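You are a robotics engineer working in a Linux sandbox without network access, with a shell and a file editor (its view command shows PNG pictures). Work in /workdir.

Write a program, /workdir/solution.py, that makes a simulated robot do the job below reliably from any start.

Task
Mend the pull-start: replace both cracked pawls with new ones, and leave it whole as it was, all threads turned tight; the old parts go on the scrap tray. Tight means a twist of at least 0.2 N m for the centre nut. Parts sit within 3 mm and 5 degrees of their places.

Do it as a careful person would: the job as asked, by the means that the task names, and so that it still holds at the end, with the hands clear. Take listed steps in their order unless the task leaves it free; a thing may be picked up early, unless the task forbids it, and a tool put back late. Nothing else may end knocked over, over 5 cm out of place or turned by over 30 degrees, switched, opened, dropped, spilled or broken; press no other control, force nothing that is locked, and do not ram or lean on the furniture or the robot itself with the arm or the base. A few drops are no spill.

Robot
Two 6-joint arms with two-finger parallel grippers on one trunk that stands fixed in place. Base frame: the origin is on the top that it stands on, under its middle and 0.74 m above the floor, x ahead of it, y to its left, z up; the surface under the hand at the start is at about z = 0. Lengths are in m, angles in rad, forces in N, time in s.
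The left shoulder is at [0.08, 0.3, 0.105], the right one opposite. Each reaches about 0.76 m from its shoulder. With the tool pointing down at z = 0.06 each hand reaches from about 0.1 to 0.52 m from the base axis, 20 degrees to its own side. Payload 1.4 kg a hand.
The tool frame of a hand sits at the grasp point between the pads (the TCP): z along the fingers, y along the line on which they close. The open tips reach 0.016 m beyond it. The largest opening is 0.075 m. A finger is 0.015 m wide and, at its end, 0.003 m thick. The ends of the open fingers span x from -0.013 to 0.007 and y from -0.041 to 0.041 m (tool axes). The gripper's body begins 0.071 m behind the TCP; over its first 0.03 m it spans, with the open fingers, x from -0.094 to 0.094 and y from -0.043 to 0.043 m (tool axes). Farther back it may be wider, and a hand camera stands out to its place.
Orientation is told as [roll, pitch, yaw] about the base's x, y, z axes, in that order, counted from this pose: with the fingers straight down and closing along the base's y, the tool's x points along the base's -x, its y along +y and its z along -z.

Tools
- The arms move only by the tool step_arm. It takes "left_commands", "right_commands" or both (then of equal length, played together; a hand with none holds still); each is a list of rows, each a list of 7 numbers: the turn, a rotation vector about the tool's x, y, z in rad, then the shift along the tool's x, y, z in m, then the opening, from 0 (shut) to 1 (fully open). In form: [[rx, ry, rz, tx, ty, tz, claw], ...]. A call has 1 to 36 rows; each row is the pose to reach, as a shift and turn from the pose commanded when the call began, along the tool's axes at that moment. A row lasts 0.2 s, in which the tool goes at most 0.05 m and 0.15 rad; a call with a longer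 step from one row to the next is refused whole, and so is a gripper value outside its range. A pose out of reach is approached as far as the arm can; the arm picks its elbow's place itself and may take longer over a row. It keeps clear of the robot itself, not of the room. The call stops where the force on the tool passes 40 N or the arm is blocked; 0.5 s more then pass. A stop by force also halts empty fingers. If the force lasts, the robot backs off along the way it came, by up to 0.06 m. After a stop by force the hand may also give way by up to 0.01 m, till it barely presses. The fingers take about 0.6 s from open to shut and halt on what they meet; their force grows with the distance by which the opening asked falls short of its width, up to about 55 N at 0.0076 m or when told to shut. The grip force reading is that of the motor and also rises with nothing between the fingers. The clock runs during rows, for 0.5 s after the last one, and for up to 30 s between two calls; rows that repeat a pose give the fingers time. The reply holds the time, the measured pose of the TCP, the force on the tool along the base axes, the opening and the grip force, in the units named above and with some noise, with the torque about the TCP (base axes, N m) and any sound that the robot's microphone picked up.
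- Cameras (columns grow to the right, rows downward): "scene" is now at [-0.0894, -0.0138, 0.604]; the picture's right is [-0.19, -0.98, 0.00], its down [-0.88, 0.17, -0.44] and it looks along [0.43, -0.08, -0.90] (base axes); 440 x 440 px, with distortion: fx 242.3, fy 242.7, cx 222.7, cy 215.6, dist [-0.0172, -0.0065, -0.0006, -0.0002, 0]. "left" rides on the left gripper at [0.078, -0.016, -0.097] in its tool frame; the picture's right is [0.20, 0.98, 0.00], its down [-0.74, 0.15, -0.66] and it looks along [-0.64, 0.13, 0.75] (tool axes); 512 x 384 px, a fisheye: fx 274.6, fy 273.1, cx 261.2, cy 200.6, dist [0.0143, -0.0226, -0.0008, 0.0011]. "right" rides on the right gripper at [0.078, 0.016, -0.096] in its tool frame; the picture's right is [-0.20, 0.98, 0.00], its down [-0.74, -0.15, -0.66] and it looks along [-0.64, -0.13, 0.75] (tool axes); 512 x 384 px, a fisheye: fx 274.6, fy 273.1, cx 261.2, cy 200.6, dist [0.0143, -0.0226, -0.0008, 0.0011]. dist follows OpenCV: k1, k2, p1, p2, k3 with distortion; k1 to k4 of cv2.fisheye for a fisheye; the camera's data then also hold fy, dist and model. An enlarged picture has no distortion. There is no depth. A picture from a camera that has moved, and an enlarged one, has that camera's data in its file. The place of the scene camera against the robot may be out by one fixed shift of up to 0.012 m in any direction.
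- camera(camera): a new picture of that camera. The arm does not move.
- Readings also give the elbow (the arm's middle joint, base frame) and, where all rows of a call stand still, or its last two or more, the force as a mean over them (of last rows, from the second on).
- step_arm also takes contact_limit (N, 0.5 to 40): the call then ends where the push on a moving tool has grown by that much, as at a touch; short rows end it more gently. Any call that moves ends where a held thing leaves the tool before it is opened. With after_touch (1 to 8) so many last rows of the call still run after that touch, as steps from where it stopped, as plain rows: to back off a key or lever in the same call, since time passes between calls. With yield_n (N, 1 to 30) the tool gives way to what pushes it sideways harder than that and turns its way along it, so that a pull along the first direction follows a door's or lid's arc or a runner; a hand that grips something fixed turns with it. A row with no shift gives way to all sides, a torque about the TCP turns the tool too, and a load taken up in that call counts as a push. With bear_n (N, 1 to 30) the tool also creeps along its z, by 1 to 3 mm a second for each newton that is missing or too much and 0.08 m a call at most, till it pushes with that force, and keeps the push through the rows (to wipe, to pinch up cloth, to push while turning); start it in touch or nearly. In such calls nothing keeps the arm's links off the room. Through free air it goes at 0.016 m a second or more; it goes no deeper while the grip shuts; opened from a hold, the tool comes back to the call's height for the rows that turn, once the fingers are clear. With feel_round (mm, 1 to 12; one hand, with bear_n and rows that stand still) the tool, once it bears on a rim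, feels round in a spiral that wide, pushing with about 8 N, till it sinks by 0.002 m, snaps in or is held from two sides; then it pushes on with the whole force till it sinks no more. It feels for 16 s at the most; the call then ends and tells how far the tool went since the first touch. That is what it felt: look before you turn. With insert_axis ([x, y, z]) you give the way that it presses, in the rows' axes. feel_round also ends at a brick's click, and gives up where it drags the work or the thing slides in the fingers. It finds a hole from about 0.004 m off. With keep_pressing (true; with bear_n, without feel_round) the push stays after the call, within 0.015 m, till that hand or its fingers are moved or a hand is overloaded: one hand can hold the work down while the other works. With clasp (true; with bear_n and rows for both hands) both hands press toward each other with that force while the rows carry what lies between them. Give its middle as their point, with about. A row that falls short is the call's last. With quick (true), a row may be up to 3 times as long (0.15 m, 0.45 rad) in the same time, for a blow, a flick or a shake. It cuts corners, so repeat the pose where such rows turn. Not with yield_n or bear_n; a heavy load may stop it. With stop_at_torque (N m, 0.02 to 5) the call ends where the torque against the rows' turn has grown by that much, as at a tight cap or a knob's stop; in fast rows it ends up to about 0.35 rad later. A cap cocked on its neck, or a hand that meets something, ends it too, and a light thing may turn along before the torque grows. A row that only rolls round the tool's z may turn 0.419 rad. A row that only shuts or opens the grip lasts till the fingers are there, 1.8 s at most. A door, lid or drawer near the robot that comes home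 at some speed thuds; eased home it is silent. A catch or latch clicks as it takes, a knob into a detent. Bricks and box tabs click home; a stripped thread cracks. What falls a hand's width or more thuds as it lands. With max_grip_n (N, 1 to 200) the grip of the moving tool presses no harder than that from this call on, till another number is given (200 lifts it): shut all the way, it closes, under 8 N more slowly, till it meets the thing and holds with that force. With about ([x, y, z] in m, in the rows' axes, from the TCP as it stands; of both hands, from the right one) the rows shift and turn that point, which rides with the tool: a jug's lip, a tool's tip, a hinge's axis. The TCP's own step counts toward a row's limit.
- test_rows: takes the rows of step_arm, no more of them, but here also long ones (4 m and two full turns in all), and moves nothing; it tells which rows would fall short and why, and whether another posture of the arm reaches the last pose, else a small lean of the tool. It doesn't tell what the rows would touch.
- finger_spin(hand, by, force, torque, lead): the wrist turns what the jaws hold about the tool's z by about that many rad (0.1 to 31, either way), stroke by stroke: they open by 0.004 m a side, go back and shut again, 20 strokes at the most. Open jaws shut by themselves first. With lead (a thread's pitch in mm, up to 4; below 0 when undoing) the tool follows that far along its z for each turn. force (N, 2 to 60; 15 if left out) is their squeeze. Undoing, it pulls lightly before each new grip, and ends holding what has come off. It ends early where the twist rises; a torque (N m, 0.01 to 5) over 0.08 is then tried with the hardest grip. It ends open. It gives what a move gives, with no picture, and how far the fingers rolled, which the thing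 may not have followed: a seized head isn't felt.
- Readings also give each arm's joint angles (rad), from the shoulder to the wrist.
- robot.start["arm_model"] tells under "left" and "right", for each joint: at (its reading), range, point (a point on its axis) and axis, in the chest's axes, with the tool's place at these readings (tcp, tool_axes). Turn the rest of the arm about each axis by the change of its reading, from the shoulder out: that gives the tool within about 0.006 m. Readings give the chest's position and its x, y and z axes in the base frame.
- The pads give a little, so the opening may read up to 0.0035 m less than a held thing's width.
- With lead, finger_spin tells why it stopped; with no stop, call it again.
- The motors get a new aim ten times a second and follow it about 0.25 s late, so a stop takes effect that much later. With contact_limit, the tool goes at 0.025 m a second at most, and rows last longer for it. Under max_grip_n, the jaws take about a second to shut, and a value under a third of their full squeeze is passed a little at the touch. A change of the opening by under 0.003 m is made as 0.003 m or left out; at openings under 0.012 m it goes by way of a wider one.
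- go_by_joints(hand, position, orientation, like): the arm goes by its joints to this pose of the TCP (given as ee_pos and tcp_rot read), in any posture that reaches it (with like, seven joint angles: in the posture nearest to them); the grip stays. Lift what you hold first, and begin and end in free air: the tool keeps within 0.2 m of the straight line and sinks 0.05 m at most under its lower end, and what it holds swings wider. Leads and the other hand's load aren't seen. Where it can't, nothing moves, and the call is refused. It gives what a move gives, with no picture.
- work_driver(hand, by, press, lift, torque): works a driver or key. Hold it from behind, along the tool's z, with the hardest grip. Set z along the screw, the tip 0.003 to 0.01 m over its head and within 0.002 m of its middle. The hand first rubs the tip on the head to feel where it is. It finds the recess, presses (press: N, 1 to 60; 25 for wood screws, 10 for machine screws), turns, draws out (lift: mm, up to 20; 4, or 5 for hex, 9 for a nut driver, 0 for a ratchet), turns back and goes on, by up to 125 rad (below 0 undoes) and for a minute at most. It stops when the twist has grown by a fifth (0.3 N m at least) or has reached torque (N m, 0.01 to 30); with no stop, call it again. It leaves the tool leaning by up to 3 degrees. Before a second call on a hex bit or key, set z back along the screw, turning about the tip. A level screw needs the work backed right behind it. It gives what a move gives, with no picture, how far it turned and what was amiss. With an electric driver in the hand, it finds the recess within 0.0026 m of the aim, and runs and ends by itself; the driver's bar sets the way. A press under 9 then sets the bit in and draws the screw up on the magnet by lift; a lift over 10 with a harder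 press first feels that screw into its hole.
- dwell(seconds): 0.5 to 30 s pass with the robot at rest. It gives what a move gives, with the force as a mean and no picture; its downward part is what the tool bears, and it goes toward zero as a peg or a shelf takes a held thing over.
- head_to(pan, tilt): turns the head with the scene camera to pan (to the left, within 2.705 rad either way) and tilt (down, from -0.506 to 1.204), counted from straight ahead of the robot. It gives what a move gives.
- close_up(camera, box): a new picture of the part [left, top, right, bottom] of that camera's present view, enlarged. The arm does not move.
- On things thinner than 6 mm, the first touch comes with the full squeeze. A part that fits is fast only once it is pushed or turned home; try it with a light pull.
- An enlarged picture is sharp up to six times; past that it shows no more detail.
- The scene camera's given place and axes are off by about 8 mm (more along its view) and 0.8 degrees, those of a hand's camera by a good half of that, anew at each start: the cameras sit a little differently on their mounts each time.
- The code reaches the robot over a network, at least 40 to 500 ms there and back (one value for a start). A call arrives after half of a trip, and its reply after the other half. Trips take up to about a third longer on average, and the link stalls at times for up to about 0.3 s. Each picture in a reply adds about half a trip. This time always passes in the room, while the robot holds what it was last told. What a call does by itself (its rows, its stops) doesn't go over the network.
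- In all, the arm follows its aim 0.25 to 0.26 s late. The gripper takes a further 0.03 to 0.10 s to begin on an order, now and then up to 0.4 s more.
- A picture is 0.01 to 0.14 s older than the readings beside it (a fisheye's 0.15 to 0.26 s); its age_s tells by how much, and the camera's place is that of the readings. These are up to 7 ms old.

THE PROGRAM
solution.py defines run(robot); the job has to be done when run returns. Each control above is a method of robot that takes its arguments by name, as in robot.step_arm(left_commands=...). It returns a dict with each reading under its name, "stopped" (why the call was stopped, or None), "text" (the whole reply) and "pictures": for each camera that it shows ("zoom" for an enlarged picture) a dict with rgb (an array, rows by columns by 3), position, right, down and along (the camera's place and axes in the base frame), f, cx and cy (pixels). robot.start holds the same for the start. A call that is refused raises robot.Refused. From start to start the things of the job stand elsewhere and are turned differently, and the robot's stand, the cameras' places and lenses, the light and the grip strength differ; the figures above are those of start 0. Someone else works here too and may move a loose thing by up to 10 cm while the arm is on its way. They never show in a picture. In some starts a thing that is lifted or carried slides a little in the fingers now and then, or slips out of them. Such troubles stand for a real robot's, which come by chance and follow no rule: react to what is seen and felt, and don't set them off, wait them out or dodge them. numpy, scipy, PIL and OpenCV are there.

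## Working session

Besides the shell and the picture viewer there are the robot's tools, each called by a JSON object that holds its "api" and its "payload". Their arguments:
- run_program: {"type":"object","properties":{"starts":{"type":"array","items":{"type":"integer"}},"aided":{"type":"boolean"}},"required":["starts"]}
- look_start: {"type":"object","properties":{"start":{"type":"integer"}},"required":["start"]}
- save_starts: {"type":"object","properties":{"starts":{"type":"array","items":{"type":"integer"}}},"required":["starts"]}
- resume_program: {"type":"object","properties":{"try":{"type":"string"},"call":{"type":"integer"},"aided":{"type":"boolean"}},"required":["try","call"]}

Start 0 reads:
time_s: 0.0
left_ee_pos: [0.392, 0.2957, 0.1223]
left_tcp_rot: [-0.007, 0.024, 0.004]
left_ft_force: [0.1, -0.1, 0.3]
left_moment: [-0.01, -0.03, 0.0]
left_grip_width: 0.0749
left_grasp_force: 0.1
left_joint angles: [0.009, 0.429, 0.0, 1.316, 1.421, 1.564, 0.01]
left_elbow: [0.1901, 0.2991, 0.345]
right_ee_pos: [0.397, -0.2953, 0.1243]
right_tcp_rot: [0.007, 0.018, 0.0]
right_ft_force: [-0.6, -0.1, 0.2]
right_moment: [0.03, -0.02, -0.03]
right_grip_width: 0.0749
right_grasp_force: 0.1
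right_joint angles: [0.009, 0.445, 0.0, 1.285, 1.429, 1.564, 0.009]
right_elbow: [0.1939, -0.2987, 0.343]
chest position: [-0.0001, 0.0001, 0.105]
chest axes: [[1.0, 0.0, 0.0], [0.0, 1.0, 0.0], [0.0, 0.0, 1.0]]
head pan, tilt: [-0.194, 1.115]
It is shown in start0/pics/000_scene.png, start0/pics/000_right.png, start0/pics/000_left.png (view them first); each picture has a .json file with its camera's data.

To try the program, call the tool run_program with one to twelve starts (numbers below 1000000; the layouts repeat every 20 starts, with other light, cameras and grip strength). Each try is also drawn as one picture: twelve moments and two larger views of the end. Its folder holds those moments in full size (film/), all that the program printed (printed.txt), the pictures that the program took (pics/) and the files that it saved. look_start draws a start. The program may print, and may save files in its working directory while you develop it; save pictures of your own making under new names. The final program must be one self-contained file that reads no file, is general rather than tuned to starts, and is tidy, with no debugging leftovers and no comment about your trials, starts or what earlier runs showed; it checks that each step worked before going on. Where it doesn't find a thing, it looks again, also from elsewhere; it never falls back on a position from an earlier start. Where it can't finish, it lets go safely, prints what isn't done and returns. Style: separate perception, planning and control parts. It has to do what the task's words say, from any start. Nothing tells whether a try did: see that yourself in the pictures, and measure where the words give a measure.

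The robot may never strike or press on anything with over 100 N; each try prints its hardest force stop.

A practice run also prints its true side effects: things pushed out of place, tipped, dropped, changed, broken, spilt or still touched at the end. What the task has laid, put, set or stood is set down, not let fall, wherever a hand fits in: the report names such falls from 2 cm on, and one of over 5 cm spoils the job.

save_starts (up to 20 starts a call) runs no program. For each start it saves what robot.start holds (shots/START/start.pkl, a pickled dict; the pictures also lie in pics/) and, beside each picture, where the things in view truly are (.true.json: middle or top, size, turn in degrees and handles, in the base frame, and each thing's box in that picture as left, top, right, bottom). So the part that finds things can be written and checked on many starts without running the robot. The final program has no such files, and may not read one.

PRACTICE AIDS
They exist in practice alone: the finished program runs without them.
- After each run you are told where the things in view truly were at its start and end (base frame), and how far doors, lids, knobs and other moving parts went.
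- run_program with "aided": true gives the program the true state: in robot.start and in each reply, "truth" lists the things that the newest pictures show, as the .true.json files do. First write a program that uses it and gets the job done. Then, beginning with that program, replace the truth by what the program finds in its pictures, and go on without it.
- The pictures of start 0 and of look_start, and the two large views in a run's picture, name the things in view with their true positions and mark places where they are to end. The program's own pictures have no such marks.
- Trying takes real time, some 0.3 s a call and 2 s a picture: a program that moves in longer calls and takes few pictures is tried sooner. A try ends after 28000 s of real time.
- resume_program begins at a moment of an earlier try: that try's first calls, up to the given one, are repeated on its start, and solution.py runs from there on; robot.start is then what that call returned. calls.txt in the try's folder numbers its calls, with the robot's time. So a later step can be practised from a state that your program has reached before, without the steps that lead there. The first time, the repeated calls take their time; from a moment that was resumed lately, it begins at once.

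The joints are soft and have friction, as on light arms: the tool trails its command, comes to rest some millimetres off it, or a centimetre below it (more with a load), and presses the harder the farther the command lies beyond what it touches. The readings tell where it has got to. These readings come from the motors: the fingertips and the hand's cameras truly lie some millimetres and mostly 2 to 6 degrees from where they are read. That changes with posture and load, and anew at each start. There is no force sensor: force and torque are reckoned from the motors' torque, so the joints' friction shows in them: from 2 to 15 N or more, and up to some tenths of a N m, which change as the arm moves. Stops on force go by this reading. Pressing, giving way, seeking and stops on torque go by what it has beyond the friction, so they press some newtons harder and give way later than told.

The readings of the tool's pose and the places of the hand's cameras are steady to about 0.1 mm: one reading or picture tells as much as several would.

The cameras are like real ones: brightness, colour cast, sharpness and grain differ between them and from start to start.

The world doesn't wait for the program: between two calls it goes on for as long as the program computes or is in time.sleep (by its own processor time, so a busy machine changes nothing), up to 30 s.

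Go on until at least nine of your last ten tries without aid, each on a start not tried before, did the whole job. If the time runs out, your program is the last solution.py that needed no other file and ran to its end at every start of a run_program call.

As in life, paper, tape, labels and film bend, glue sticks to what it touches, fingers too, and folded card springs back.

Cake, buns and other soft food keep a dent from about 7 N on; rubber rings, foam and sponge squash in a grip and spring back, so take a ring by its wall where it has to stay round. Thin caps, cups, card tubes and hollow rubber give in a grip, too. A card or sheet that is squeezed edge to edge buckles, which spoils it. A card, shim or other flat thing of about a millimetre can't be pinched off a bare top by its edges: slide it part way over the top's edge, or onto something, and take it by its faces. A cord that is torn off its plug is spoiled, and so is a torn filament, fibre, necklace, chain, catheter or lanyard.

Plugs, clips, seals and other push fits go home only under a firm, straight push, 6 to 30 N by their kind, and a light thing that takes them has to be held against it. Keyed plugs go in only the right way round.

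```bash
cd /workdir; ls -laR . | head -50; cat start0/pics/*.json; nproc; free -g; python3 -c "import cv2, numpy, scipy; print(cv2.__version__, numpy.__version__, scipy.__version__)"
```

```text
.:
total 16
drwxr-xr-x  4 agent agent 4096 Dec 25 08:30 .
drwxr-xr-x 22 root  root  4096 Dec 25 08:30 ..
drwxr-xr-x  2 agent agent 4096 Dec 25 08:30 pics
drwxr-xr-x  3 agent agent 4096 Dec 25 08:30 start0

./pics:
total 8
drwxr-xr-x 2 agent agent 4096 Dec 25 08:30 .
drwxr-xr-x 4 agent agent 4096 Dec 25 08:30 ..

./start0:
total 12
drwxr-xr-x 3 agent agent 4096 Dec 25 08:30 .
drwxr-xr-x 4 agent agent 4096 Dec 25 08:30 ..
drwxr-xr-x 2 agent agent 4096 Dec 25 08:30 pics

./start0/pics:
total 848
drwxr-xr-x 2 agent agent   4096 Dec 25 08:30 .
drwxr-xr-x 3 agent agent   4096 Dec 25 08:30 ..
-rw-r--r-- 1 agent agent    276 Jan  1  1970 000_left.json
-rw-r--r-- 1 agent agent 300326 Jan  1  1970 000_left.png
-rw-r--r-- 1 agent agent    276 Jan  1  1970 000_right.json
-rw-r--r-- 1 agent agent 255251 Jan  1  1970 000_right.png
-rw-r--r-- 1 agent agent    279 Jan  1  1970 000_scene.json
-rw-r--r-- 1 agent agent 285974 Jan  1  1970 000_scene.png
{"position": [0.3155, 0.2803, 0.2207], "right": [-0.2066, 0.9784, -0.0026], "down": [0.7542, 0.1609, 0.6367], "along": [0.6233, 0.1296, -0.7711], "f": 274.6, "cx": 261.2, "cy": 200.6, "fy": 273.1, "dist": [0.0143, -0.0226, -0.0008, 0.0011], "model": "fisheye", "age_s": 0.215}{"position": [0.3208, -0.2799, 0.2226], "right": [0.2027, 0.9793, 0.0026], "down": [0.7498, -0.1569, 0.6428], "along": [0.6299, -0.1283, -0.766], "f": 274.6, "cx": 261.2, "cy": 200.6, "fy": 273.1, "dist": [0.0143, -0.0226, -0.0008, 0.0011], "model": "fisheye", "age_s": 0.218}{"position": [-0.0894, -0.0138, 0.604], "right": [-0.1923, -0.9813, 0.0], "down": [-0.8811, 0.1727, -0.4403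], "along": [0.432, -0.0847, -0.8979], "f": 242.3, "cx": 222.7, "cy": 215.6, "fy": 242.7, "dist": [-0.0172, -0.0065, -0.0006, -0.0002, 0], "model": "radial", "age_s": 0.03}2
               total        used        free      shared  buff/cache   available
Mem:               3           0           3           0           0           3
Swap:              0           0           0
4.12.0 2.3.5 1.16.1
```

View /workdir/start0/pics/000_scene.png

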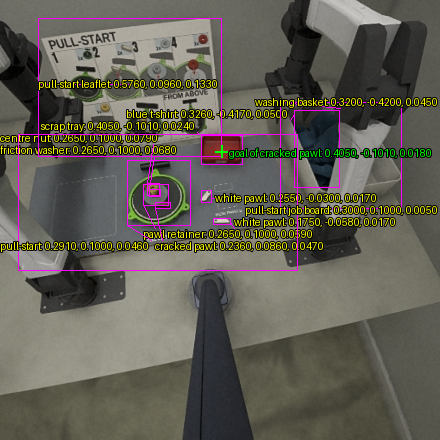

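View /workdir/start0/pics/000_right.png

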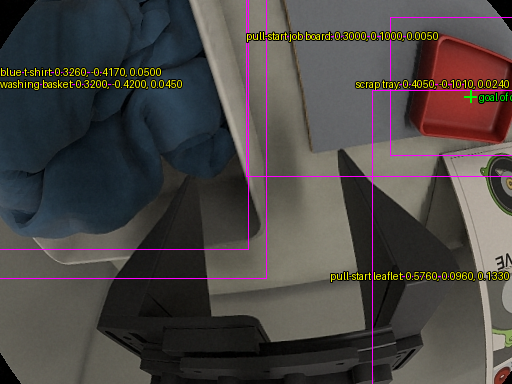

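View /workdir/start0/pics/000_left.png

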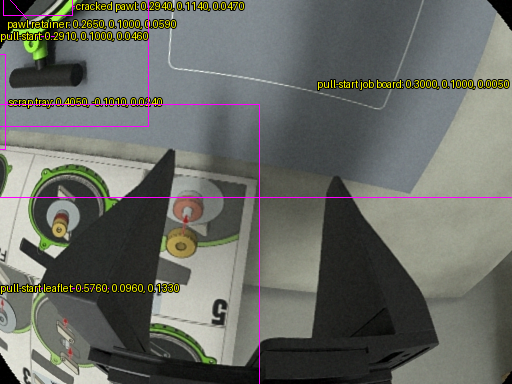

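{"api": "save_starts", "payload": {"starts": [0,1,2,3,4,5,6,7,8,9,10,11,12,13,14,15,16,17,18,19]}}

```text
shots/0: start.pkl, pics/000_scene.true.json, pics/000_right.true.json, pics/000_left.true.json
shots/1: start.pkl, pics/000_scene.true.json, pics/000_right.true.json, pics/000_left.true.json
shots/2: start.pkl, pics/000_scene.true.json, pics/000_right.true.json, pics/000_left.true.json
shots/3: start.pkl, pics/000_scene.true.json, pics/000_right.true.json, pics/000_left.true.json
shots/4: start.pkl, pics/000_scene.true.json, pics/000_right.true.json, pics/000_left.true.json
shots/5: start.pkl, pics/000_scene.true.json, pics/000_right.true.json, pics/000_left.true.json
shots/6: start.pkl, pics/000_scene.true.json, pics/000_right.true.json, pics/000_left.true.json
shots/7: start.pkl, pics/000_scene.true.json, pics/000_right.true.json, pics/000_left.true.json
shots/8: start.pkl, pics/000_scene.true.json, pics/000_right.true.json, pics/000_left.true.json
shots/9: start.pkl, pics/000_scene.true.json, pics/000_right.true.json, pics/000_left.true.json
shots/10: start.pkl, pics/000_scene.true.json, pics/000_right.true.json, pics/000_left.true.json
shots/11: start.pkl, pics/000_scene.true.json, pics/000_right.true.json, pics/000_left.true.json
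shots/12: start.pkl, pics/000_scene.true.json, pics/000_right.true.json, pics/000_left.true.json
shots/13: start.pkl, pics/000_scene.true.json, pics/000_right.true.json, pics/000_left.true.json
shots/14: start.pkl, pics/000_scene.true.json, pics/000_right.true.json, pics/000_left.true.json
shots/15: start.pkl, pics/000_scene.true.json, pics/000_right.true.json, pics/000_left.true.json
shots/16: start.pkl, pics/000_scene.true.json, pics/000_right.true.json, pics/000_left.true.json
shots/17: start.pkl, pics/000_scene.true.json, pics/000_right.true.json, pics/000_left.true.json
shots/18: start.pkl, pics/000_scene.true.json, pics/000_right.true.json, pics/000_left.true.json
shots/19: start.pkl, pics/000_scene.true.json, pics/000_right.true.json, pics/000_left.true.json
```

{"api": "look_start", "payload": {"start": 1}}

```text
time_s: 0.0
left_ee_pos: [0.396, 0.2959, 0.1224]
left_tcp_rot: [-0.007, 0.009, 0.002]
left_ft_force: [0.3, 0.2, -0.8]
left_moment: [-0.01, 0.02, -0.04]
left_grip_width: 0.075
left_grasp_force: 0.0
left_joint angles: [0.007, 0.433, 0.0, 1.309, 1.41, 1.564, 0.01]
left_elbow: [0.1909, 0.2991, 0.345]
right_ee_pos: [0.3928, -0.2956, 0.1264]
right_tcp_rot: [0.005, 0.028, -0.007]
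right_ft_force: [0.6, 0.5, -0.1]
right_moment: [0.02, 0.01, -0.01]
right_grip_width: 0.075
right_grasp_force: 0.1
right_joint angles: [0.009, 0.438, 0.0, 1.288, 1.442, 1.566, 0.016]
right_elbow: [0.192, -0.299, 0.344]
chest position: [-0.0, 0.0001, 0.1049]
chest axes: [[1.0, 0.0, 0.0], [0.0, 1.0, 0.0], [0.0, 0.0, 1.0]]
head pan, tilt: [0.009, 1.005]
pictures: runs/002_start1/pics/000_scene.png, runs/002_start1/pics/000_right.png, runs/002_start1/pics/000_left.png
```

```bash
cd /workdir; ls shots/0 shots/0/pics runs/002_start1/*; cat shots/0/pics/*.true.json; python3 -c "
import pickle
s=pickle.load(open('shots/0/start.pkl','rb'))
for k,v in s.items():
    if k=='pictures':
        for c,p in v.items(): print(c,{kk:(vv if kk!='rgb' else vv.shape) for kk,vv in p.items()})
    else: print(k,repr(v))
"
```

```text
runs/002_start1/pics:
000_left.json
000_left.png
000_right.json
000_right.png
000_scene.json
000_scene.png

shots/0:
pics
start.pkl

shots/0/pics:
000_left.json
000_left.png
000_left.true.json
000_right.json
000_right.png
000_right.true.json
000_scene.json
000_scene.png
000_scene.true.json
{"time_s": 0.0, "things": [{"name": "white pawl", "centre": [0.255, -0.03, 0.017], "size": [0.041, 0.013, 0.012], "yaw": 138.0, "tilt": 0, "foot_top_z": [0.011, 0.023]}, {"name": "white pawl", "centre": [0.175, -0.058, 0.017], "size": [0.041, 0.013, 0.012], "yaw": -99.0, "tilt": 0, "foot_top_z": [0.011, 0.023]}, {"name": "pawl retainer", "centre": [0.265, 0.1, 0.059], "size": [0.064, 0.064, 0.012], "yaw": -90.0, "tilt": 0, "foot_top_z": [0.053, 0.065], "box": [7, -47, 46, -4]}, {"name": "friction washer", "centre": [0.265, 0.1, 0.068], "size": [0.028, 0.027, 0.007], "yaw": -90.0, "tilt": 0, "foot_top_z": [0.065, 0.072]}, {"name": "centre nut", "centre": [0.265, 0.1, 0.079], "size":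 [0.028, 0.027, 0.014], "yaw": -90.0, "tilt": 0, "foot_top_z": [0.072, 0.086]}, {"name": "cracked pawl", "centre": [0.236, 0.086, 0.047], "size": [0.041, 0.013, 0.012], "yaw": -105.0, "tilt": 0, "foot_top_z": [0.041, 0.053]}, {"name": "cracked pawl", "centre": [0.294, 0.114, 0.047], "size": [0.041, 0.013, 0.012], "yaw": 75.0, "tilt": 0, "foot_top_z": [0.041, 0.053], "box": [3, -49, 72, 15]}, {"name": "scrap tray", "centre": [0.405, -0.101, 0.024], "size": [0.12, 0.09, 0.026], "yaw": -102.0, "tilt": 0, "foot_top_z": [0.011, 0.037], "box": [-42, 54, 5, 149]}, {"name": "blue t-shirt", "centre": [0.326, -0.417, 0.05], "corners": [[0.208, -0.463, 0.013], [0.413, -0.503, 0.071], [0.428, -0.321, 0.019], [0.231, -0.336, 0.009]], "top_z": 0.145, "own_corners": [[0.369, -0.318, 0.006], [0.35, -0.35, 0.005], [0.286, -0.32, 0.034], [0.301, -0.32, 0.008]], "lies_open": 0.12, "neck": [0.305, -0.475, 0.082]}, {"name": "washing basket", "centre": [0.32, -0.42, 0.045], "size": [0.3, 0.23, 0.09], "yaw": 0.0, "tilt": 0, "foot_top_z": [0.0, 0.09]}, {"name": "pull-start job board", "centre": [0.3, 0.1, 0.005], "size": [0.72, 0.31, 0.01], "yaw": -90.0, "tilt": 0, "foot_top_z": [0.0, 0.011], "box": [-45, -34, 567, 197]}, {"name": "pull-start", "centre": [0.291, 0.1, 0.046], "size": [0.162, 0.204, 0.071], "yaw": -90.0, "tilt": 0, "foot_top_z": [0.011, 0.082], "box": [-38, -89, 148, 126]}, {"name": "pull-start leaflet", "centre": [0.576, 0.096, 0.133], "size": [0.42, 0.193, 0.265], "yaw": -89.0, "tilt": 0, "foot_top_z": [0.0, 0.265], "box": [-42, 104, 259, 470]}]}{"time_s": 0.0, "things": [{"name": "white pawl", "centre": [0.255, -0.03, 0.017], "size": [0.041, 0.013, 0.012], "yaw": 138.0, "tilt": 0, "foot_top_z": [0.011, 0.023]}, {"name": "white pawl", "centre": [0.175, -0.058, 0.017], "size": [0.041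, 0.013, 0.012], "yaw": -99.0, "tilt": 0, "foot_top_z": [0.011, 0.023]}, {"name": "pawl retainer", "centre": [0.265, 0.1, 0.059], "size": [0.064, 0.064, 0.012], "yaw": -90.0, "tilt": 0, "foot_top_z": [0.053, 0.065]}, {"name": "friction washer", "centre": [0.265, 0.1, 0.068], "size": [0.028, 0.027, 0.007], "yaw": -90.0, "tilt": 0, "foot_top_z": [0.065, 0.072]}, {"name": "centre nut", "centre": [0.265, 0.1, 0.079], "size": [0.028, 0.027, 0.014], "yaw": -90.0, "tilt": 0, "foot_top_z": [0.072, 0.086]}, {"name": "cracked pawl", "centre": [0.236, 0.086, 0.047], "size": [0.041, 0.013, 0.012], "yaw": -105.0, "tilt": 0, "foot_top_z": [0.041, 0.053]}, {"name": "cracked pawl", "centre": [0.294, 0.114, 0.047], "size": [0.041, 0.013, 0.012], "yaw": 75.0, "tilt": 0, "foot_top_z": [0.041, 0.053]}, {"name": "scrap tray", "centre": [0.405, -0.101, 0.024], "size": [0.12, 0.09, 0.026], "yaw": -102.0, "tilt": 0, "foot_top_z": [0.011, 0.037], "box": [390, 17, 541, 155]}, {"name": "blue t-shirt", "centre": [0.326, -0.417, 0.05], "corners": [[0.208, -0.463, 0.013], [0.413, -0.503, 0.071], [0.428, -0.321, 0.019], [0.231, -0.336, 0.009]], "top_z": 0.145, "own_corners": [[0.369, -0.318, 0.006], [0.35, -0.35, 0.005], [0.286, -0.32, 0.034], [0.301, -0.32, 0.008]], "lies_open": 0.12, "neck": [0.305, -0.475, 0.082], "box": [-44, -104, 248, 249]}, {"name": "washing basket", "centre": [0.32, -0.42, 0.045], "size": [0.3, 0.23, 0.09], "yaw": 0.0, "tilt": 0, "foot_top_z": [0.0, 0.09], "box": [-43, -104, 266, 278]}, {"name": "pull-start job board", "centre": [0.3, 0.1, 0.005], "size": [0.72, 0.31, 0.01], "yaw": -90.0, "tilt": 0, "foot_top_z": [0.0, 0.011], "box": [246, -104, 566, 176]}, {"name": "pull-start", "centre": [0.291, 0.1, 0.046], "size": [0.162, 0.204, 0.071], "yaw": -90.0, "tilt": 0, "foot_top_z":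 [0.011, 0.082]}, {"name": "pull-start leaflet", "centre": [0.576, 0.096, 0.133], "size": [0.42, 0.193, 0.265], "yaw": -89.0, "tilt": 0, "foot_top_z": [0.0, 0.265], "box": [372, 90, 562, 461]}]}{"time_s": 0.0, "things": [{"name": "white pawl", "centre": [0.255, -0.03, 0.017], "size": [0.041, 0.013, 0.012], "yaw": 138.0, "tilt": 0, "foot_top_z": [0.011, 0.023], "box": [201, 190, 211, 202]}, {"name": "white pawl", "centre": [0.175, -0.058, 0.017], "size": [0.041, 0.013, 0.012], "yaw": -99.0, "tilt": 0, "foot_top_z": [0.011, 0.023], "box": [213, 218, 230, 224]}, {"name": "pawl retainer", "centre": [0.265, 0.1, 0.059], "size": [0.064, 0.064, 0.012], "yaw": -90.0, "tilt": 0, "foot_top_z": [0.053, 0.065], "box": [143, 184, 168, 205]}, {"name": "friction washer", "centre": [0.265, 0.1, 0.068], "size": [0.028, 0.027, 0.007], "yaw": -90.0, "tilt": 0, "foot_top_z": [0.065, 0.072], "box": [149, 189, 160, 196]}, {"name": "centre nut", "centre": [0.265, 0.1, 0.079], "size": [0.028, 0.027, 0.014], "yaw": -90.0, "tilt": 0, "foot_top_z": [0.072, 0.086], "box": [147, 183, 159, 195]}, {"name": "cracked pawl", "centre": [0.236, 0.086, 0.047], "size": [0.041, 0.013, 0.012], "yaw": -105.0, "tilt": 0, "foot_top_z": [0.041, 0.053], "box": [155, 202, 170, 208]}, {"name": "cracked pawl", "centre": [0.294, 0.114, 0.047], "size": [0.041, 0.013, 0.012], "yaw": 75.0, "tilt": 0, "foot_top_z": [0.041, 0.053]}, {"name": "scrap tray", "centre": [0.405, -0.101, 0.024], "size": [0.12, 0.09, 0.026], "yaw": -102.0, "tilt": 0, "foot_top_z": [0.011, 0.037], "box": [201, 135, 242, 164]}, {"name": "blue t-shirt", "centre": [0.326, -0.417, 0.05], "corners": [[0.208, -0.463, 0.013], [0.413, -0.503, 0.071], [0.428, -0.321, 0.019], [0.231, -0.336, 0.009]], "top_z": 0.145, "own_corners": [[0.369, -0.318, 0.006], [0.35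, -0.35, 0.005], [0.286, -0.32, 0.034], [0.301, -0.32, 0.008]], "lies_open": 0.12, "neck": [0.305, -0.475, 0.082], "box": [294, 110, 339, 187]}, {"name": "washing basket", "centre": [0.32, -0.42, 0.045], "size": [0.3, 0.23, 0.09], "yaw": 0.0, "tilt": 0, "foot_top_z": [0.0, 0.09], "box": [280, 102, 401, 208]}, {"name": "pull-start job board", "centre": [0.3, 0.1, 0.005], "size": [0.72, 0.31, 0.01], "yaw": -90.0, "tilt": 0, "foot_top_z": [0.0, 0.011], "box": [18, 134, 297, 270]}, {"name": "pull-start", "centre": [0.291, 0.1, 0.046], "size": [0.162, 0.204, 0.071], "yaw": -90.0, "tilt": 0, "foot_top_z": [0.011, 0.082], "box": [127, 160, 190, 225]}, {"name": "pull-start leaflet", "centre": [0.576, 0.096, 0.133], "size": [0.42, 0.193, 0.265], "yaw": -89.0, "tilt": 0, "foot_top_z": [0.0, 0.265], "box": [38, 18, 221, 156]}]}stopped None
text 'time_s: 0.0\nleft_ee_pos: [0.392, 0.2957, 0.1223]\nleft_tcp_rot: [-0.007, 0.024, 0.004]\nleft_ft_force: [0.1, -0.1, 0.3]\nleft_moment: [-0.01, -0.03, 0.0]\nleft_grip_width: 0.0749\nleft_grasp_force: 0.1\nleft_joint angles: [0.009, 0.429, 0.0, 1.316, 1.421, 1.564, 0.01]\nleft_elbow: [0.1901, 0.2991, 0.345]\nright_ee_pos: [0.397, -0.2953, 0.1243]\nright_tcp_rot: [0.007, 0.018, 0.0]\nright_ft_force: [-0.6, -0.1, 0.2]\nright_moment: [0.03, -0.02, -0.03]\nright_grip_width: 0.0749\nright_grasp_force: 0.1\nright_joint angles: [0.009, 0.445, 0.0, 1.285, 1.429, 1.564, 0.009]\nright_elbow: [0.1939, -0.2987, 0.343]\nchest position: [-0.0001, 0.0001, 0.105]\nchest axes: [[1.0, 0.0, 0.0], [0.0, 1.0, 0.0], [0.0, 0.0, 1.0]]\nhead pan, tilt: [-0.194, 1.115]'
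time_s 0.0
left_ee_pos [0.392, 0.2957, 0.1223]
left_tcp_rot [-0.007, 0.024, 0.004]
left_ft_force [0.1, -0.1, 0.3]
left_moment [-0.01, -0.03, 0.0]
left_grip_width 0.0749
left_grasp_force 0.1
left_joint angles [0.009, 0.429, 0.0, 1.316, 1.421, 1.564, 0.01]
left_elbow [0.1901, 0.2991, 0.345]
right_ee_pos [0.397, -0.2953, 0.1243]
right_tcp_rot [0.007, 0.018, 0.0]
right_ft_force [-0.6, -0.1, 0.2]
right_moment [0.03, -0.02, -0.03]
right_grip_width 0.0749
right_grasp_force 0.1
right_joint angles [0.009, 0.445, 0.0, 1.285, 1.429, 1.564, 0.009]
right_elbow [0.1939, -0.2987, 0.343]
chest position [-0.0001, 0.0001, 0.105]
chest axes [[1.0, 0.0, 0.0], [0.0, 1.0, 0.0], [0.0, 0.0, 1.0]]
head pan, tilt [-0.194, 1.115]
scene {'position': array([-0.0894, -0.0138,  0.604 ]), 'right': array([-0.1923, -0.9813,  0.    ]), 'down': array([-0.8811,  0.1727, -0.4403]), 'along': array([ 0.432 , -0.0847, -0.8979]), 'f': 242.3, 'cx': 222.7, 'cy': 215.6, 'fy': 242.7, 'dist': array([-0.0172, -0.0065, -0.0006, -0.0002,  0.    ]), 'model': 'radial', 'age_s': 0.03, 'rgb': (440, 440, 3)}
right {'position': array([ 0.3208, -0.2799,  0.2226]), 'right': array([0.2027, 0.9793, 0.0026]), 'down': array([ 0.7498, -0.1569,  0.6428]), 'along': array([ 0.6299, -0.1283, -0.766 ]), 'f': 274.6, 'cx': 261.2, 'cy': 200.6, 'fy': 273.1, 'dist': array([ 0.0143, -0.0226, -0.0008,  0.0011]), 'model': 'fisheye', 'age_s': 0.218, 'rgb': (384, 512, 3)}
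left {'position': array([0.3155, 0.2803, 0.2207]), 'right': array([-0.2066,  0.9784, -0.0026]), 'down': array([0.7542, 0.1609, 0.6367]), 'along': array([ 0.6233,  0.1296, -0.7711]), 'f': 274.6, 'cx': 261.2, 'cy': 200.6, 'fy': 273.1, 'dist': array([ 0.0143, -0.0226, -0.0008,  0.0011]), 'model': 'fisheye', 'age_s': 0.215, 'rgb': (384, 512, 3)}
arm_model {'left': {'at': [0.00785, 0.43022, 0.0, 1.3158, 1.42052, 1.56329, 0.01065], 'range': [[-2.58309, 3.01942], [-1.53589, 2.05949], [0.0, 0.0], [0.03491, 3.05433], [-1.53589, 1.53589], [0.03491, 3.10669], [-2.05949, 2.05949]], 'point': [[0.06, 0.3, -0.0409], [0.08, 0.2998, 0.0], [0.08, 0.2998, 0.0], [0.1901, 0.299, 0.24], [0.4418, 0.297, 0.2564], [0.4795, 0.2967, 0.1814], [0.4391, 0.2967, 0.1471]], 'axis': [[0.0, 0.0, -1.0], [0.0079, 1.0, 0.0], [0.0, 0.0, 0.0], [0.0079, 1.0, 0.0], [0.0079, 1.0, 0.0], [0.9997, -0.0079, -0.0248], [0.0249, 0.0074, 0.9997]], 'slides': [False, False, False, False, False, False, False], 'tcp': [0.3918, 0.2957, 0.0172], 'tool_axes': [[-0.9997, -0.0028, 0.0249], [-0.003, 1.0, -0.0073], [-0.0249, -0.0074, -0.9997]]}, 'right': {'at': [0.00908, 0.44523, 0.0, 1.28456, 1.4289, 1.56399, 0.0096], 'range': [[-2.58309, 3.01942], [-1.53589, 2.05949], [0.0, 0.0], [0.03491, 3.05433], [-1.53589, 1.53589], [0.03491, 3.10669], [-2.05949, 2.05949]], 'point': [[0.06, -0.3, -0.0409], [0.08, -0.2998, 0.0], [0.08, -0.2998, 0.0], [0.1937, -0.2988, 0.2383], [0.4451, -0.2965, 0.2588], [0.4833, -0.2961, 0.1841], [0.4432, -0.2963, 0.1495]], 'axis': [[0.0, 0.0, 1.0], [-0.0091, 1.0, 0.0], [0.0, 0.0, 0.0], [-0.0091, 1.0, 0.0], [-0.0091, 1.0, 0.0], [-0.9998, -0.0091, 0.0171], [-0.0171, 0.0066, -0.9998]], 'slides': [False, False, False, False, False, False, False], 'tcp': [0.397, -0.2954, 0.0193], 'tool_axes': [[-0.9999, 0.0004, 0.0171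], [0.0005, 1.0, 0.0066], [-0.0171, 0.0066, -0.9998]]}}
```

View /workdir/runs/002_start1/pics/000_scene.png

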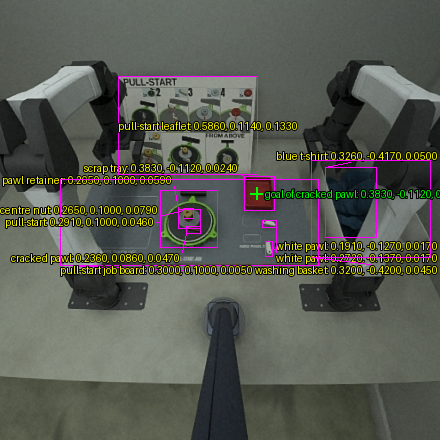

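```bash
cd /workdir; python3 -c "
import json,pickle
for i in range(20):
    t=json.load(open(f'shots/{i}/pics/000_scene.true.json'))
    s=pickle.load(open(f'shots/{i}/start.pkl','rb'))
    print(i, s['head pan, tilt'], s['pictures']['scene']['position'], s['left_ee_pos'], s['right_ee_pos'], s['chest position'])
    for th in t['things']:
        print('   ',th['name'],th['centre'],th.get('size'),th.get('yaw'))
" > /tmp/all.txt; head -45 /tmp/all.txt; grep -E "^[0-9]" /tmp/all.txt; for n in "white pawl" "cracked pawl" "scrap tray" "pull-start \[" "job board" "leaflet" "retainer" "nut"; do grep "$n" /tmp/all.txt | sort | uniq -c; done; awk '/^ /{$0=substr($0,1,index($0,"[")); print}' /tmp/all.txt | sort | uniq -c
```

```text
0 [-0.194, 1.115] [-0.0894 -0.0138  0.604 ] [0.392, 0.2957, 0.1223] [0.397, -0.2953, 0.1243] [-0.0001, 0.0001, 0.105]
    white pawl [0.255, -0.03, 0.017] [0.041, 0.013, 0.012] 138.0
    white pawl [0.175, -0.058, 0.017] [0.041, 0.013, 0.012] -99.0
    pawl retainer [0.265, 0.1, 0.059] [0.064, 0.064, 0.012] -90.0
    friction washer [0.265, 0.1, 0.068] [0.028, 0.027, 0.007] -90.0
    centre nut [0.265, 0.1, 0.079] [0.028, 0.027, 0.014] -90.0
    cracked pawl [0.236, 0.086, 0.047] [0.041, 0.013, 0.012] -105.0
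    cracked pawl [0.294, 0.114, 0.047] [0.041, 0.013, 0.012] 75.0
    scrap tray [0.405, -0.101, 0.024] [0.12, 0.09, 0.026] -102.0
    blue t-shirt [0.326, -0.417, 0.05] None None
    washing basket [0.32, -0.42, 0.045] [0.3, 0.23, 0.09] 0.0
    pull-start job board [0.3, 0.1, 0.005] [0.72, 0.31, 0.01] -90.0
    pull-start [0.291, 0.1, 0.046] [0.162, 0.204, 0.071] -90.0
    pull-start leaflet [0.576, 0.096, 0.133] [0.42, 0.193, 0.265] -89.0
1 [0.009, 1.005] [-0.0787  0.0007  0.6124] [0.396, 0.2959, 0.1224] [0.3928, -0.2956, 0.1264] [-0.0, 0.0001, 0.1049]
    white pawl [0.191, -0.127, 0.017] [0.041, 0.013, 0.012] 5.0
    white pawl [0.272, -0.137, 0.017] [0.041, 0.013, 0.012] -106.0
    pawl retainer [0.265, 0.1, 0.059] [0.064, 0.064, 0.012] -90.0
    centre nut [0.265, 0.1, 0.079] [0.028, 0.027, 0.014] -90.0
    cracked pawl [0.236, 0.086, 0.047] [0.041, 0.013, 0.012] -105.0
    cracked pawl [0.294, 0.114, 0.047] [0.041, 0.013, 0.012] 75.0
    scrap tray [0.383, -0.112, 0.024] [0.12, 0.09, 0.026] 178.0
    blue t-shirt [0.326, -0.417, 0.05] None None
    washing basket [0.32, -0.42, 0.045] [0.3, 0.23, 0.09] 0.0
    pull-start job board [0.3, 0.1, 0.005] [0.72, 0.31, 0.01] -90.0
    pull-start [0.291, 0.1, 0.046] [0.162, 0.204, 0.071] -90.0
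    pull-start leaflet [0.586, 0.114, 0.133] [0.42, 0.193, 0.265] -91.0
2 [0.279, 1.131] [-0.0923  0.0194  0.6028] [0.396, 0.2951, 0.1218] [0.397, -0.2956, 0.1246] [-0.0, 0.0001, 0.105]
    white pawl [0.16, -0.026, 0.017] [0.041, 0.013, 0.012] -49.0
    white pawl [0.166, -0.073, 0.017] [0.041, 0.013, 0.012] 176.0
    pawl retainer [0.265, 0.15, 0.059] [0.064, 0.064, 0.012] -90.0
    friction washer [0.265, 0.15, 0.068] [0.028, 0.027, 0.007] -90.0
    centre nut [0.265, 0.15, 0.079] [0.028, 0.027, 0.014] -90.0
    cracked pawl [0.236, 0.136, 0.047] [0.041, 0.013, 0.012] -105.0
    cracked pawl [0.294, 0.164, 0.047] [0.041, 0.013, 0.012] 75.0
    scrap tray [0.382, -0.046, 0.024] [0.12, 0.09, 0.026] 45.0
    blue t-shirt [0.326, -0.367, 0.05] None None
    washing basket [0.32, -0.37, 0.045] [0.3, 0.23, 0.09] 0.0
    pull-start job board [0.3, 0.15, 0.005] [0.72, 0.31, 0.01] -90.0
    pull-start [0.291, 0.15, 0.046] [0.162, 0.204, 0.071] -90.0
    pull-start leaflet [0.584, 0.147, 0.133] [0.42, 0.193, 0.265] -92.0
3 [-0.197, 0.99] [-0.0789 -0.0163  0.6138] [0.3922, 0.2956, 0.1239] [0.3925, -0.2957, 0.1265] [0.0003, -0.0001, 0.1051]
    white pawl [0.308, -0.179, 0.017] [0.041, 0.013, 0.012] -21.0
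    white pawl [0.211, -0.153, 0.017] [0.041, 0.013, 0.012] 78.0
    pawl retainer [0.315, 0.05, 0.059] [0.064, 0.064, 0.012] -90.0
0 [-0.194, 1.115] [-0.0894 -0.0138  0.604 ] [0.392, 0.2957, 0.1223] [0.397, -0.2953, 0.1243] [-0.0001, 0.0001, 0.105]
1 [0.009, 1.005] [-0.0787  0.0007  0.6124] [0.396, 0.2959, 0.1224] [0.3928, -0.2956, 0.1264] [-0.0, 0.0001, 0.1049]
2 [0.279, 1.131] [-0.0923  0.0194  0.6028] [0.396, 0.2951, 0.1218] [0.397, -0.2956, 0.1246] [-0.0, 0.0001, 0.105]
3 [-0.197, 0.99] [-0.0789 -0.0163  0.6138] [0.3922, 0.2956, 0.1239] [0.3925, -0.2957, 0.1265] [0.0003, -0.0001, 0.1051]
4 [-0.258, 1.038] [-0.0839 -0.0201  0.6098] [0.3975, 0.2954, 0.121] [0.3968, -0.2958, 0.1242] [0.0, 0.0, 0.105]
5 [0.052, 0.976] [-0.0763  0.0044  0.6149] [0.3981, 0.2957, 0.1169] [0.3968, -0.2956, 0.1242] [-0.0001, -0.0, 0.105]
6 [0.173, 1.049] [-0.0835  0.0133  0.6089] [0.3962, 0.2951, 0.1201] [0.3968, -0.2958, 0.1241] [-0.0001, -0.0001, 0.105]
7 [0.021, 1.117] [-0.0883  0.0015  0.6038] [0.3963, 0.2949, 0.1215] [0.3973, -0.2957, 0.1247] [0.0001, 0.0001, 0.105]
8 [0.03, 0.932] [-0.0729  0.0026  0.6185] [0.3978, 0.2952, 0.1208] [0.3964, -0.2954, 0.1246] [-0.0, 0.0002, 0.105]
9 [-0.024, 1.012] [-0.0792 -0.002   0.6119] [0.3979, 0.2953, 0.1136] [0.3965, -0.2963, 0.1243] [-0.0001, 0.0001, 0.105]
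10 [0.12, 0.981] [-0.0772  0.0101  0.6144] [0.3967, 0.2959, 0.128] [0.3989, -0.2952, 0.1291] [0.0, -0.0, 0.1049]
11 [0.068, 1.136] [-0.0901  0.0048  0.6026] [0.3972, 0.2956, 0.1209] [0.3967, -0.2956, 0.1245] [0.0001, -0.0001, 0.1049]
12 [0.007, 0.819] [-0.0649  0.0007  0.629 ] [0.3969, 0.2955, 0.1236] [0.3948, -0.2954, 0.1268] [-0.0001, -0.0001, 0.105]
13 [0.197, 0.986] [-0.0786  0.0162  0.614 ] [0.3965, 0.2952, 0.1208] [0.3981, -0.2955, 0.124] [0.0002, 0.0002, 0.1048]
14 [-0.016, 1.014] [-0.0794 -0.0013  0.6117] [0.3975, 0.2957, 0.1256] [0.3976, -0.2954, 0.1247] [0.0001, 0.0, 0.1049]
15 [-0.119, 1.152] [-0.0919 -0.0081  0.6014] [0.3969, 0.2953, 0.1214] [0.3974, -0.2952, 0.1247] [-0.0001, -0.0001, 0.1051]
16 [0.003, 0.997] [-7.790e-02  3.000e-04  6.131e-01] [0.3967, 0.2956, 0.1216] [0.3977, -0.2956, 0.1241] [-0.0001, -0.0001, 0.1052]
17 [-0.222, 1.054] [-0.0846 -0.017   0.6086] [0.3966, 0.2953, 0.121] [0.3966, -0.2956, 0.1243] [0.0, -0.0, 0.1051]
18 [-0.124, 1.122] [-0.0892 -0.0088  0.6036] [0.3957, 0.2956, 0.1211] [0.3964, -0.2957, 0.1241] [-0.0, -0.0002, 0.1049]
19 [-0.152, 0.932] [-0.0738 -0.0132  0.6186] [0.398, 0.2949, 0.1071] [0.3921, -0.2961, 0.1265] [-0.0, -0.0002, 0.105]
      1     white pawl [0.062, -0.088, 0.006] [0.041, 0.013, 0.012] -65.0
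      1     white pawl [0.117, -0.009, 0.006] [0.041, 0.013, 0.012] 71.0
      1     white pawl [0.121, -0.033, 0.006] [0.041, 0.013, 0.012] -63.0
      1     white pawl [0.132, -0.112, 0.012] [0.041, 0.013, 0.012] 172.0
      1     white pawl [0.148, -0.127, 0.017] [0.041, 0.013, 0.012] -46.0
      1     white pawl [0.149, -0.035, 0.017] [0.041, 0.013, 0.012] 131.0
      1     white pawl [0.151, -0.099, 0.017] [0.041, 0.013, 0.012] -76.0
      1     white pawl [0.16, -0.026, 0.017] [0.041, 0.013, 0.012] -49.0
      1     white pawl [0.165, -0.058, 0.017] [0.041, 0.013, 0.012] -32.0
      1     white pawl [0.166, -0.073, 0.017] [0.041, 0.013, 0.012] 176.0
      1     white pawl [0.169, 0.004, 0.017] [0.041, 0.013, 0.012] -160.0
      1     white pawl [0.171, -0.062, 0.017] [0.041, 0.013, 0.012] -46.0
      1     white pawl [0.175, -0.058, 0.017] [0.041, 0.013, 0.012] -99.0
      1     white pawl [0.178, -0.033, 0.017] [0.041, 0.013, 0.012] 178.0
      1     white pawl [0.179, -0.073, 0.017] [0.041, 0.013, 0.012] 10.0
      1     white pawl [0.184, -0.105, 0.013] [0.041, 0.013, 0.012] -2.0
      1     white pawl [0.184, -0.116, 0.017] [0.041, 0.013, 0.012] -73.0
      1     white pawl [0.184, -0.156, 0.012] [0.041, 0.013, 0.012] -42.0
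      1     white pawl [0.191, -0.127, 0.017] [0.041, 0.013, 0.012] 5.0
      1     white pawl [0.204, -0.075, 0.017] [0.041, 0.013, 0.012] 26.0
      1     white pawl [0.207, -0.126, 0.017] [0.041, 0.013, 0.012] -168.0
      1     white pawl [0.211, -0.153, 0.017] [0.041, 0.013, 0.012] 78.0
      1     white pawl [0.212, -0.189, 0.017] [0.041, 0.013, 0.012] 65.0
      1     white pawl [0.218, -0.029, 0.017] [0.041, 0.013, 0.012] -43.0
      1     white pawl [0.219, -0.137, 0.017] [0.041, 0.013, 0.012] -40.0
      1     white pawl [0.221, -0.083, 0.017] [0.041, 0.013, 0.012] 48.0
      1     white pawl [0.235, -0.103, 0.017] [0.041, 0.013, 0.012] -39.0
      1     white pawl [0.238, -0.058, 0.017] [0.041, 0.013, 0.012] 12.0
      1     white pawl [0.241, -0.171, 0.017] [0.041, 0.013, 0.012] -127.0
      1     white pawl [0.25, -0.099, 0.017] [0.041, 0.013, 0.012] -43.0
      1     white pawl [0.25, -0.149, 0.017] [0.041, 0.013, 0.012] 24.0
      1     white pawl [0.255, -0.03, 0.017] [0.041, 0.013, 0.012] 138.0
      1     white pawl [0.272, -0.137, 0.017] [0.041, 0.013, 0.012] -106.0
      1     white pawl [0.274, -0.063, 0.017] [0.041, 0.013, 0.012] -105.0
      1     white pawl [0.28, -0.134, 0.017] [0.041, 0.013, 0.012] -90.0
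      1     white pawl [0.284, -0.026, 0.017] [0.041, 0.013, 0.012] 8.0
      1     white pawl [0.299, -0.076, 0.017] [0.041, 0.013, 0.012] -77.0
      1     white pawl [0.305, -0.105, 0.017] [0.041, 0.013, 0.012] 125.0
      1     white pawl [0.308, -0.179, 0.017] [0.041, 0.013, 0.012] -21.0
      1     white pawl [0.325, -0.046, 0.017] [0.041, 0.013, 0.012] 97.0
      1     cracked pawl [0.236, 0.036, 0.047] [0.041, 0.013, 0.012] -105.0
     12     cracked pawl [0.236, 0.086, 0.047] [0.041, 0.013, 0.012] -105.0
      2     cracked pawl [0.236, 0.136, 0.047] [0.041, 0.013, 0.012] -105.0
      3     cracked pawl [0.286, 0.036, 0.047] [0.041, 0.013, 0.012] -105.0
      1     cracked pawl [0.286, 0.086, 0.047] [0.041, 0.013, 0.012] -105.0
      1     cracked pawl [0.286, 0.136, 0.047] [0.041, 0.013, 0.012] -105.0
      1     cracked pawl [0.294, 0.064, 0.047] [0.041, 0.013, 0.012] 75.0
     12     cracked pawl [0.294, 0.114, 0.047] [0.041, 0.013, 0.012] 75.0
      2     cracked pawl [0.294, 0.164, 0.047] [0.041, 0.013, 0.012] 75.0
      3     cracked pawl [0.344, 0.064, 0.047] [0.041, 0.013, 0.012] 75.0
      1     cracked pawl [0.344, 0.114, 0.047] [0.041, 0.013, 0.012] 75.0
      1     cracked pawl [0.344, 0.164, 0.047] [0.041, 0.013, 0.012] 75.0
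      1     scrap tray [0.325, -0.104, 0.024] [0.12, 0.09, 0.026] 152.0
      1     scrap tray [0.335, -0.066, 0.024] [0.12, 0.09, 0.026] -111.0
      1     scrap tray [0.356, -0.103, 0.024] [0.12, 0.09, 0.026] -66.0
      1     scrap tray [0.363, -0.094, 0.024] [0.12, 0.09, 0.026] 142.0
      1     scrap tray [0.366, -0.099, 0.024] [0.12, 0.09, 0.026] 103.0
      4     scrap tray [0.375, -0.105, 0.024] [0.12, 0.09, 0.026] -90.0
      1     scrap tray [0.375, -0.155, 0.024] [0.12, 0.09, 0.026] -90.0
      1     scrap tray [0.382, -0.046, 0.024] [0.12, 0.09, 0.026] 45.0
      1     scrap tray [0.383, -0.112, 0.024] [0.12, 0.09, 0.026] 178.0
      1     scrap tray [0.394, -0.098, 0.024] [0.12, 0.09, 0.026] -80.0
      1     scrap tray [0.405, -0.101, 0.024] [0.12, 0.09, 0.026] -102.0
      1     scrap tray [0.411, -0.118, 0.024] [0.12, 0.09, 0.026] -106.0
      1     scrap tray [0.411, -0.147, 0.024] [0.12, 0.09, 0.026] 95.0
      1     scrap tray [0.425, -0.055, 0.024] [0.12, 0.09, 0.026] -90.0
      1     scrap tray [0.425, -0.155, 0.024] [0.12, 0.09, 0.026] -90.0
      1     scrap tray [0.439, -0.14, 0.024] [0.12, 0.09, 0.026] -37.0
      1     scrap tray [0.461, -0.087, 0.024] [0.12, 0.09, 0.026] -95.0
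      1     pull-start [0.291, 0.05, 0.046] [0.162, 0.204, 0.071] -90.0
     12     pull-start [0.291, 0.1, 0.046] [0.162, 0.204, 0.071] -90.0
      2     pull-start [0.291, 0.15, 0.046] [0.162, 0.204, 0.071] -90.0
      3     pull-start [0.341, 0.05, 0.046] [0.162, 0.204, 0.071] -90.0
      1     pull-start [0.341, 0.1, 0.046] [0.162, 0.204, 0.071] -90.0
      1     pull-start [0.341, 0.15, 0.046] [0.162, 0.204, 0.071] -90.0
      1     pull-start job board [0.3, 0.05, 0.005] [0.72, 0.31, 0.01] -90.0
     12     pull-start job board [0.3, 0.1, 0.005] [0.72, 0.31, 0.01] -90.0
      2     pull-start job board [0.3, 0.15, 0.005] [0.72, 0.31, 0.01] -90.0
      3     pull-start job board [0.35, 0.05, 0.005] [0.72, 0.31, 0.01] -90.0
      1     pull-start job board [0.35, 0.1, 0.005] [0.72, 0.31, 0.01] -90.0
      1     pull-start job board [0.35, 0.15, 0.005] [0.72, 0.31, 0.01] -90.0
      1     pull-start leaflet [0.573, 0.065, 0.133] [0.42, 0.193, 0.265] -89.0
      1     pull-start leaflet [0.573, 0.116, 0.133] [0.42, 0.193, 0.265] -92.0
      1     pull-start leaflet [0.575, 0.069, 0.133] [0.42, 0.193, 0.265] -88.0
      1     pull-start leaflet [0.576, 0.096, 0.133] [0.42, 0.193, 0.265] -89.0
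      1     pull-start leaflet [0.576, 0.114, 0.133] [0.42, 0.193, 0.265] -89.0
      1     pull-start leaflet [0.577, 0.037, 0.133] [0.42, 0.193, 0.265] -91.0
      1     pull-start leaflet [0.577, 0.066, 0.133] [0.42, 0.193, 0.265] -90.0
      1     pull-start leaflet [0.578, 0.094, 0.133] [0.42, 0.193, 0.265] -93.0
      1     pull-start leaflet [0.578, 0.125, 0.133] [0.42, 0.193, 0.265] -91.0
      1     pull-start leaflet [0.58, 0.049, 0.133] [0.42, 0.193, 0.265] -91.0
      1     pull-start leaflet [0.58, 0.1, 0.133] [0.42, 0.193, 0.265] -90.0
      1     pull-start leaflet [0.58, 0.15, 0.133] [0.42, 0.193, 0.265] -90.0
      1     pull-start leaflet [0.582, 0.059, 0.133] [0.42, 0.193, 0.265] -92.0
      1     pull-start leaflet [0.584, 0.147, 0.133] [0.42, 0.193, 0.265] -92.0
      1     pull-start leaflet [0.586, 0.114, 0.133] [0.42, 0.193, 0.265] -91.0
      1     pull-start leaflet [0.628, 0.088, 0.133] [0.42, 0.193, 0.265] -92.0
      1     pull-start leaflet [0.63, 0.1, 0.133] [0.42, 0.193, 0.265] -90.0
      1     pull-start leaflet [0.633, 0.134, 0.133] [0.42, 0.193, 0.265] -92.0
      1     pull-start leaflet [0.634, 0.05, 0.133] [0.42, 0.193, 0.265] -91.0
      1     pull-start leaflet [0.638, 0.019, 0.133] [0.42, 0.193, 0.265] -90.0
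      1     pawl retainer [0.265, 0.05, 0.059] [0.064, 0.064, 0.012] -90.0
     12     pawl retainer [0.265, 0.1, 0.059] [0.064, 0.064, 0.012] -90.0
      2     pawl retainer [0.265, 0.15, 0.059] [0.064, 0.064, 0.012] -90.0
      3     pawl retainer [0.315, 0.05, 0.059] [0.064, 0.064, 0.012] -90.0
      1     pawl retainer [0.315, 0.1, 0.059] [0.064, 0.064, 0.012] -90.0
      1     pawl retainer [0.315, 0.15, 0.059] [0.064, 0.064, 0.012] -90.0
      1     centre nut [0.265, 0.05, 0.079] [0.028, 0.027, 0.014] -90.0
     12     centre nut [0.265, 0.1, 0.079] [0.028, 0.027, 0.014] -90.0
      2     centre nut [0.265, 0.15, 0.079] [0.028, 0.027, 0.014] -90.0
      3     centre nut [0.315, 0.05, 0.079] [0.028, 0.027, 0.014] -90.0
      1     centre nut [0.315, 0.1, 0.079] [0.028, 0.027, 0.014] -90.0
      1     centre nut [0.315, 0.15, 0.079] [0.028, 0.027, 0.014] -90.0
     20     blue t-shirt [
     20     centre nut [
     40     cracked pawl [
     11     friction washer [
     20     pawl retainer [
     20     pull-start [
     20     pull-start job board [
     20     pull-start leaflet [
     20     scrap tray [
     20     washing basket [
     40     white pawl [
```

```bash
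cd /workdir; cat > solution.py <<'EOF'
import numpy as np
def run(robot):
    print([m for m in dir(robot) if not m.startswith('_')])
    r = robot.close_up(camera='scene', box=[115,70,265,185])
    print({k:(v if k!='rgb' else v.shape) for k,v in r['pictures']['zoom'].items()})
    print(r['text'])
    for b in ([115,70,190,130],[185,70,260,130],[115,120,190,180],[185,120,260,180],[152,183,226,257],[225,170,315,260],[100,180,180,260]):
        r = robot.close_up(camera='scene', box=b)
    r = robot.close_up(camera='left', box=[0,130,260,384])
    print({k:(v if k!='rgb' else v.shape) for k,v in r['pictures']['zoom'].items()})
    r = robot.head_to(pan=0.15, tilt=0.7)
    print(r['text'], r['pictures'].keys())
    r = robot.camera(camera='scene')
    print(r['text'], r['pictures'].keys())
EOF
```

```text
(no output)
```

{"api": "run_program", "payload": {"starts": [1], "aided": true}}

```text
start 1: the program ran to its end; ended at 6 s after 11 calls; force stops 0; side effects: none; picture: runs/003_start1/film.png
truly, at the start (base frame, m): white pawl middle [0.191, -0.127, 0.017], turned 5.0 degrees; white pawl middle [0.272, -0.137, 0.017], turned -106.0 degrees; pawl retainer middle [0.265, 0.1, 0.059], turned -90.0 degrees; centre nut middle [0.265, 0.1, 0.079], turned -90.0 degrees; cracked pawl middle [0.236, 0.086, 0.047], turned -105.0 degrees; cracked pawl middle [0.294, 0.114, 0.047], turned 75.0 degrees; scrap tray middle [0.383, -0.112, 0.024], turned 178.0 degrees; blue t-shirt middle [0.326, -0.417, 0.05], its own corners (two of the hem, then the upper outer ends) [[0.369, -0.318, 0.006], [0.35, -0.35, 0.005], [0.286, -0.32, 0.034], [0.301, -0.32, 0.008]], the middle of its top edge [0.305, -0.475, 0.082], 12% lying open; washing basket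 middle [0.32, -0.42, 0.045], turned 0.0 degrees; pull-start job board middle [0.3, 0.1, 0.005], turned -90.0 degrees; pull-start middle [0.291, 0.1, 0.046], turned -90.0 degrees; pull-start leaflet middle [0.586, 0.114, 0.133], turned -91.0 degrees
truly, at the end (base frame, m): white pawl middle [0.191, -0.127, 0.017], turned 5.0 degrees; white pawl middle [0.272, -0.137, 0.017], turned -106.0 degrees; pawl retainer middle [0.265, 0.1, 0.059], turned -90.0 degrees; centre nut middle [0.265, 0.1, 0.079], turned -90.0 degrees; cracked pawl middle [0.236, 0.086, 0.047], turned -105.0 degrees; cracked pawl middle [0.294, 0.114, 0.047], turned 75.0 degrees; scrap tray middle [0.383, -0.112, 0.024], turned 178.0 degrees; blue t-shirt middle [0.326, -0.417, 0.05], its own corners (two of the hem, then the upper outer ends) [[0.369, -0.318, 0.006], [0.35, -0.35, 0.005], [0.286, -0.32, 0.034], [0.301, -0.32, 0.008]], the middle of its top edge [0.305, -0.475, 0.082], 12% lying open; washing basket middle [0.32, -0.42, 0.045], turned 0.0 degrees; pull-start job board middle [0.3, 0.1, 0.005], turned -90.0 degrees; pull-start middle [0.291, 0.1, 0.046], turned -90.0 degrees; pull-start leaflet middle [0.586, 0.114, 0.133], turned -91.0 degrees
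['Refused', 'start']
{'position': array([-0.0787,  0.0007,  0.6124]), 'right': array([ 0.0082, -1.    ,  0.    ]), 'down': array([-0.8445, -0.0069, -0.5356]), 'along': array([ 0.5356,  0.0044, -0.8445]), 'f': 653.5, 'cx': 316.2, 'cy': 477.6, 'age_s': 0.112, 'rgb': (440, 440, 3)}
2.90 times; it has an f, cx and cy of its own
{'position': array([0.3195, 0.2802, 0.2197]), 'right': array([-0.2042,  0.979 , -0.0044]), 'down': array([0.7443, 0.1581, 0.6487]), 'along': array([ 0.6358,  0.1292, -0.761 ]), 'f': 201.0, 'cx': 430.9, 'cy': 80.7, 'age_s': 0.199, 'rgb': (512, 512, 3)}
time_s: 5.1
left_ee_pos: [0.396, 0.2957, 0.1224]
left_tcp_rot: [-0.007, 0.009, 0.002]
left_ft_force: [-1.1, 0.2, -0.1]
left_moment: [-0.01, 0.0, -0.02]
left_grip_width: 0.075
left_grasp_force: 0.0
left_joint angles: [0.007, 0.433, 0.0, 1.309, 1.41, 1.564, 0.01]
left_elbow: [0.1909, 0.2991, 0.345]
right_ee_pos: [0.3928, -0.2953, 0.1264]
right_tcp_rot: [0.005, 0.028, -0.007]
right_ft_force: [0.0, -0.5, -0.1]
right_moment: [-0.02, 0.03, 0.02]
right_grip_width: 0.075
right_grasp_force: 0.0
right_joint angles: [0.009, 0.438, 0.0, 1.288, 1.442, 1.564, 0.016]
right_elbow: [0.192, -0.299, 0.344]
chest position: [-0.0, 0.0001, 0.1049]
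chest axes: [[1.0, 0.0, 0.0], [0.0, 1.0, 0.0], [0.0, 0.0, 1.0]]
head pan, tilt: [0.15, 0.7] dict_keys([])
taken dict_keys(['scene'])
```

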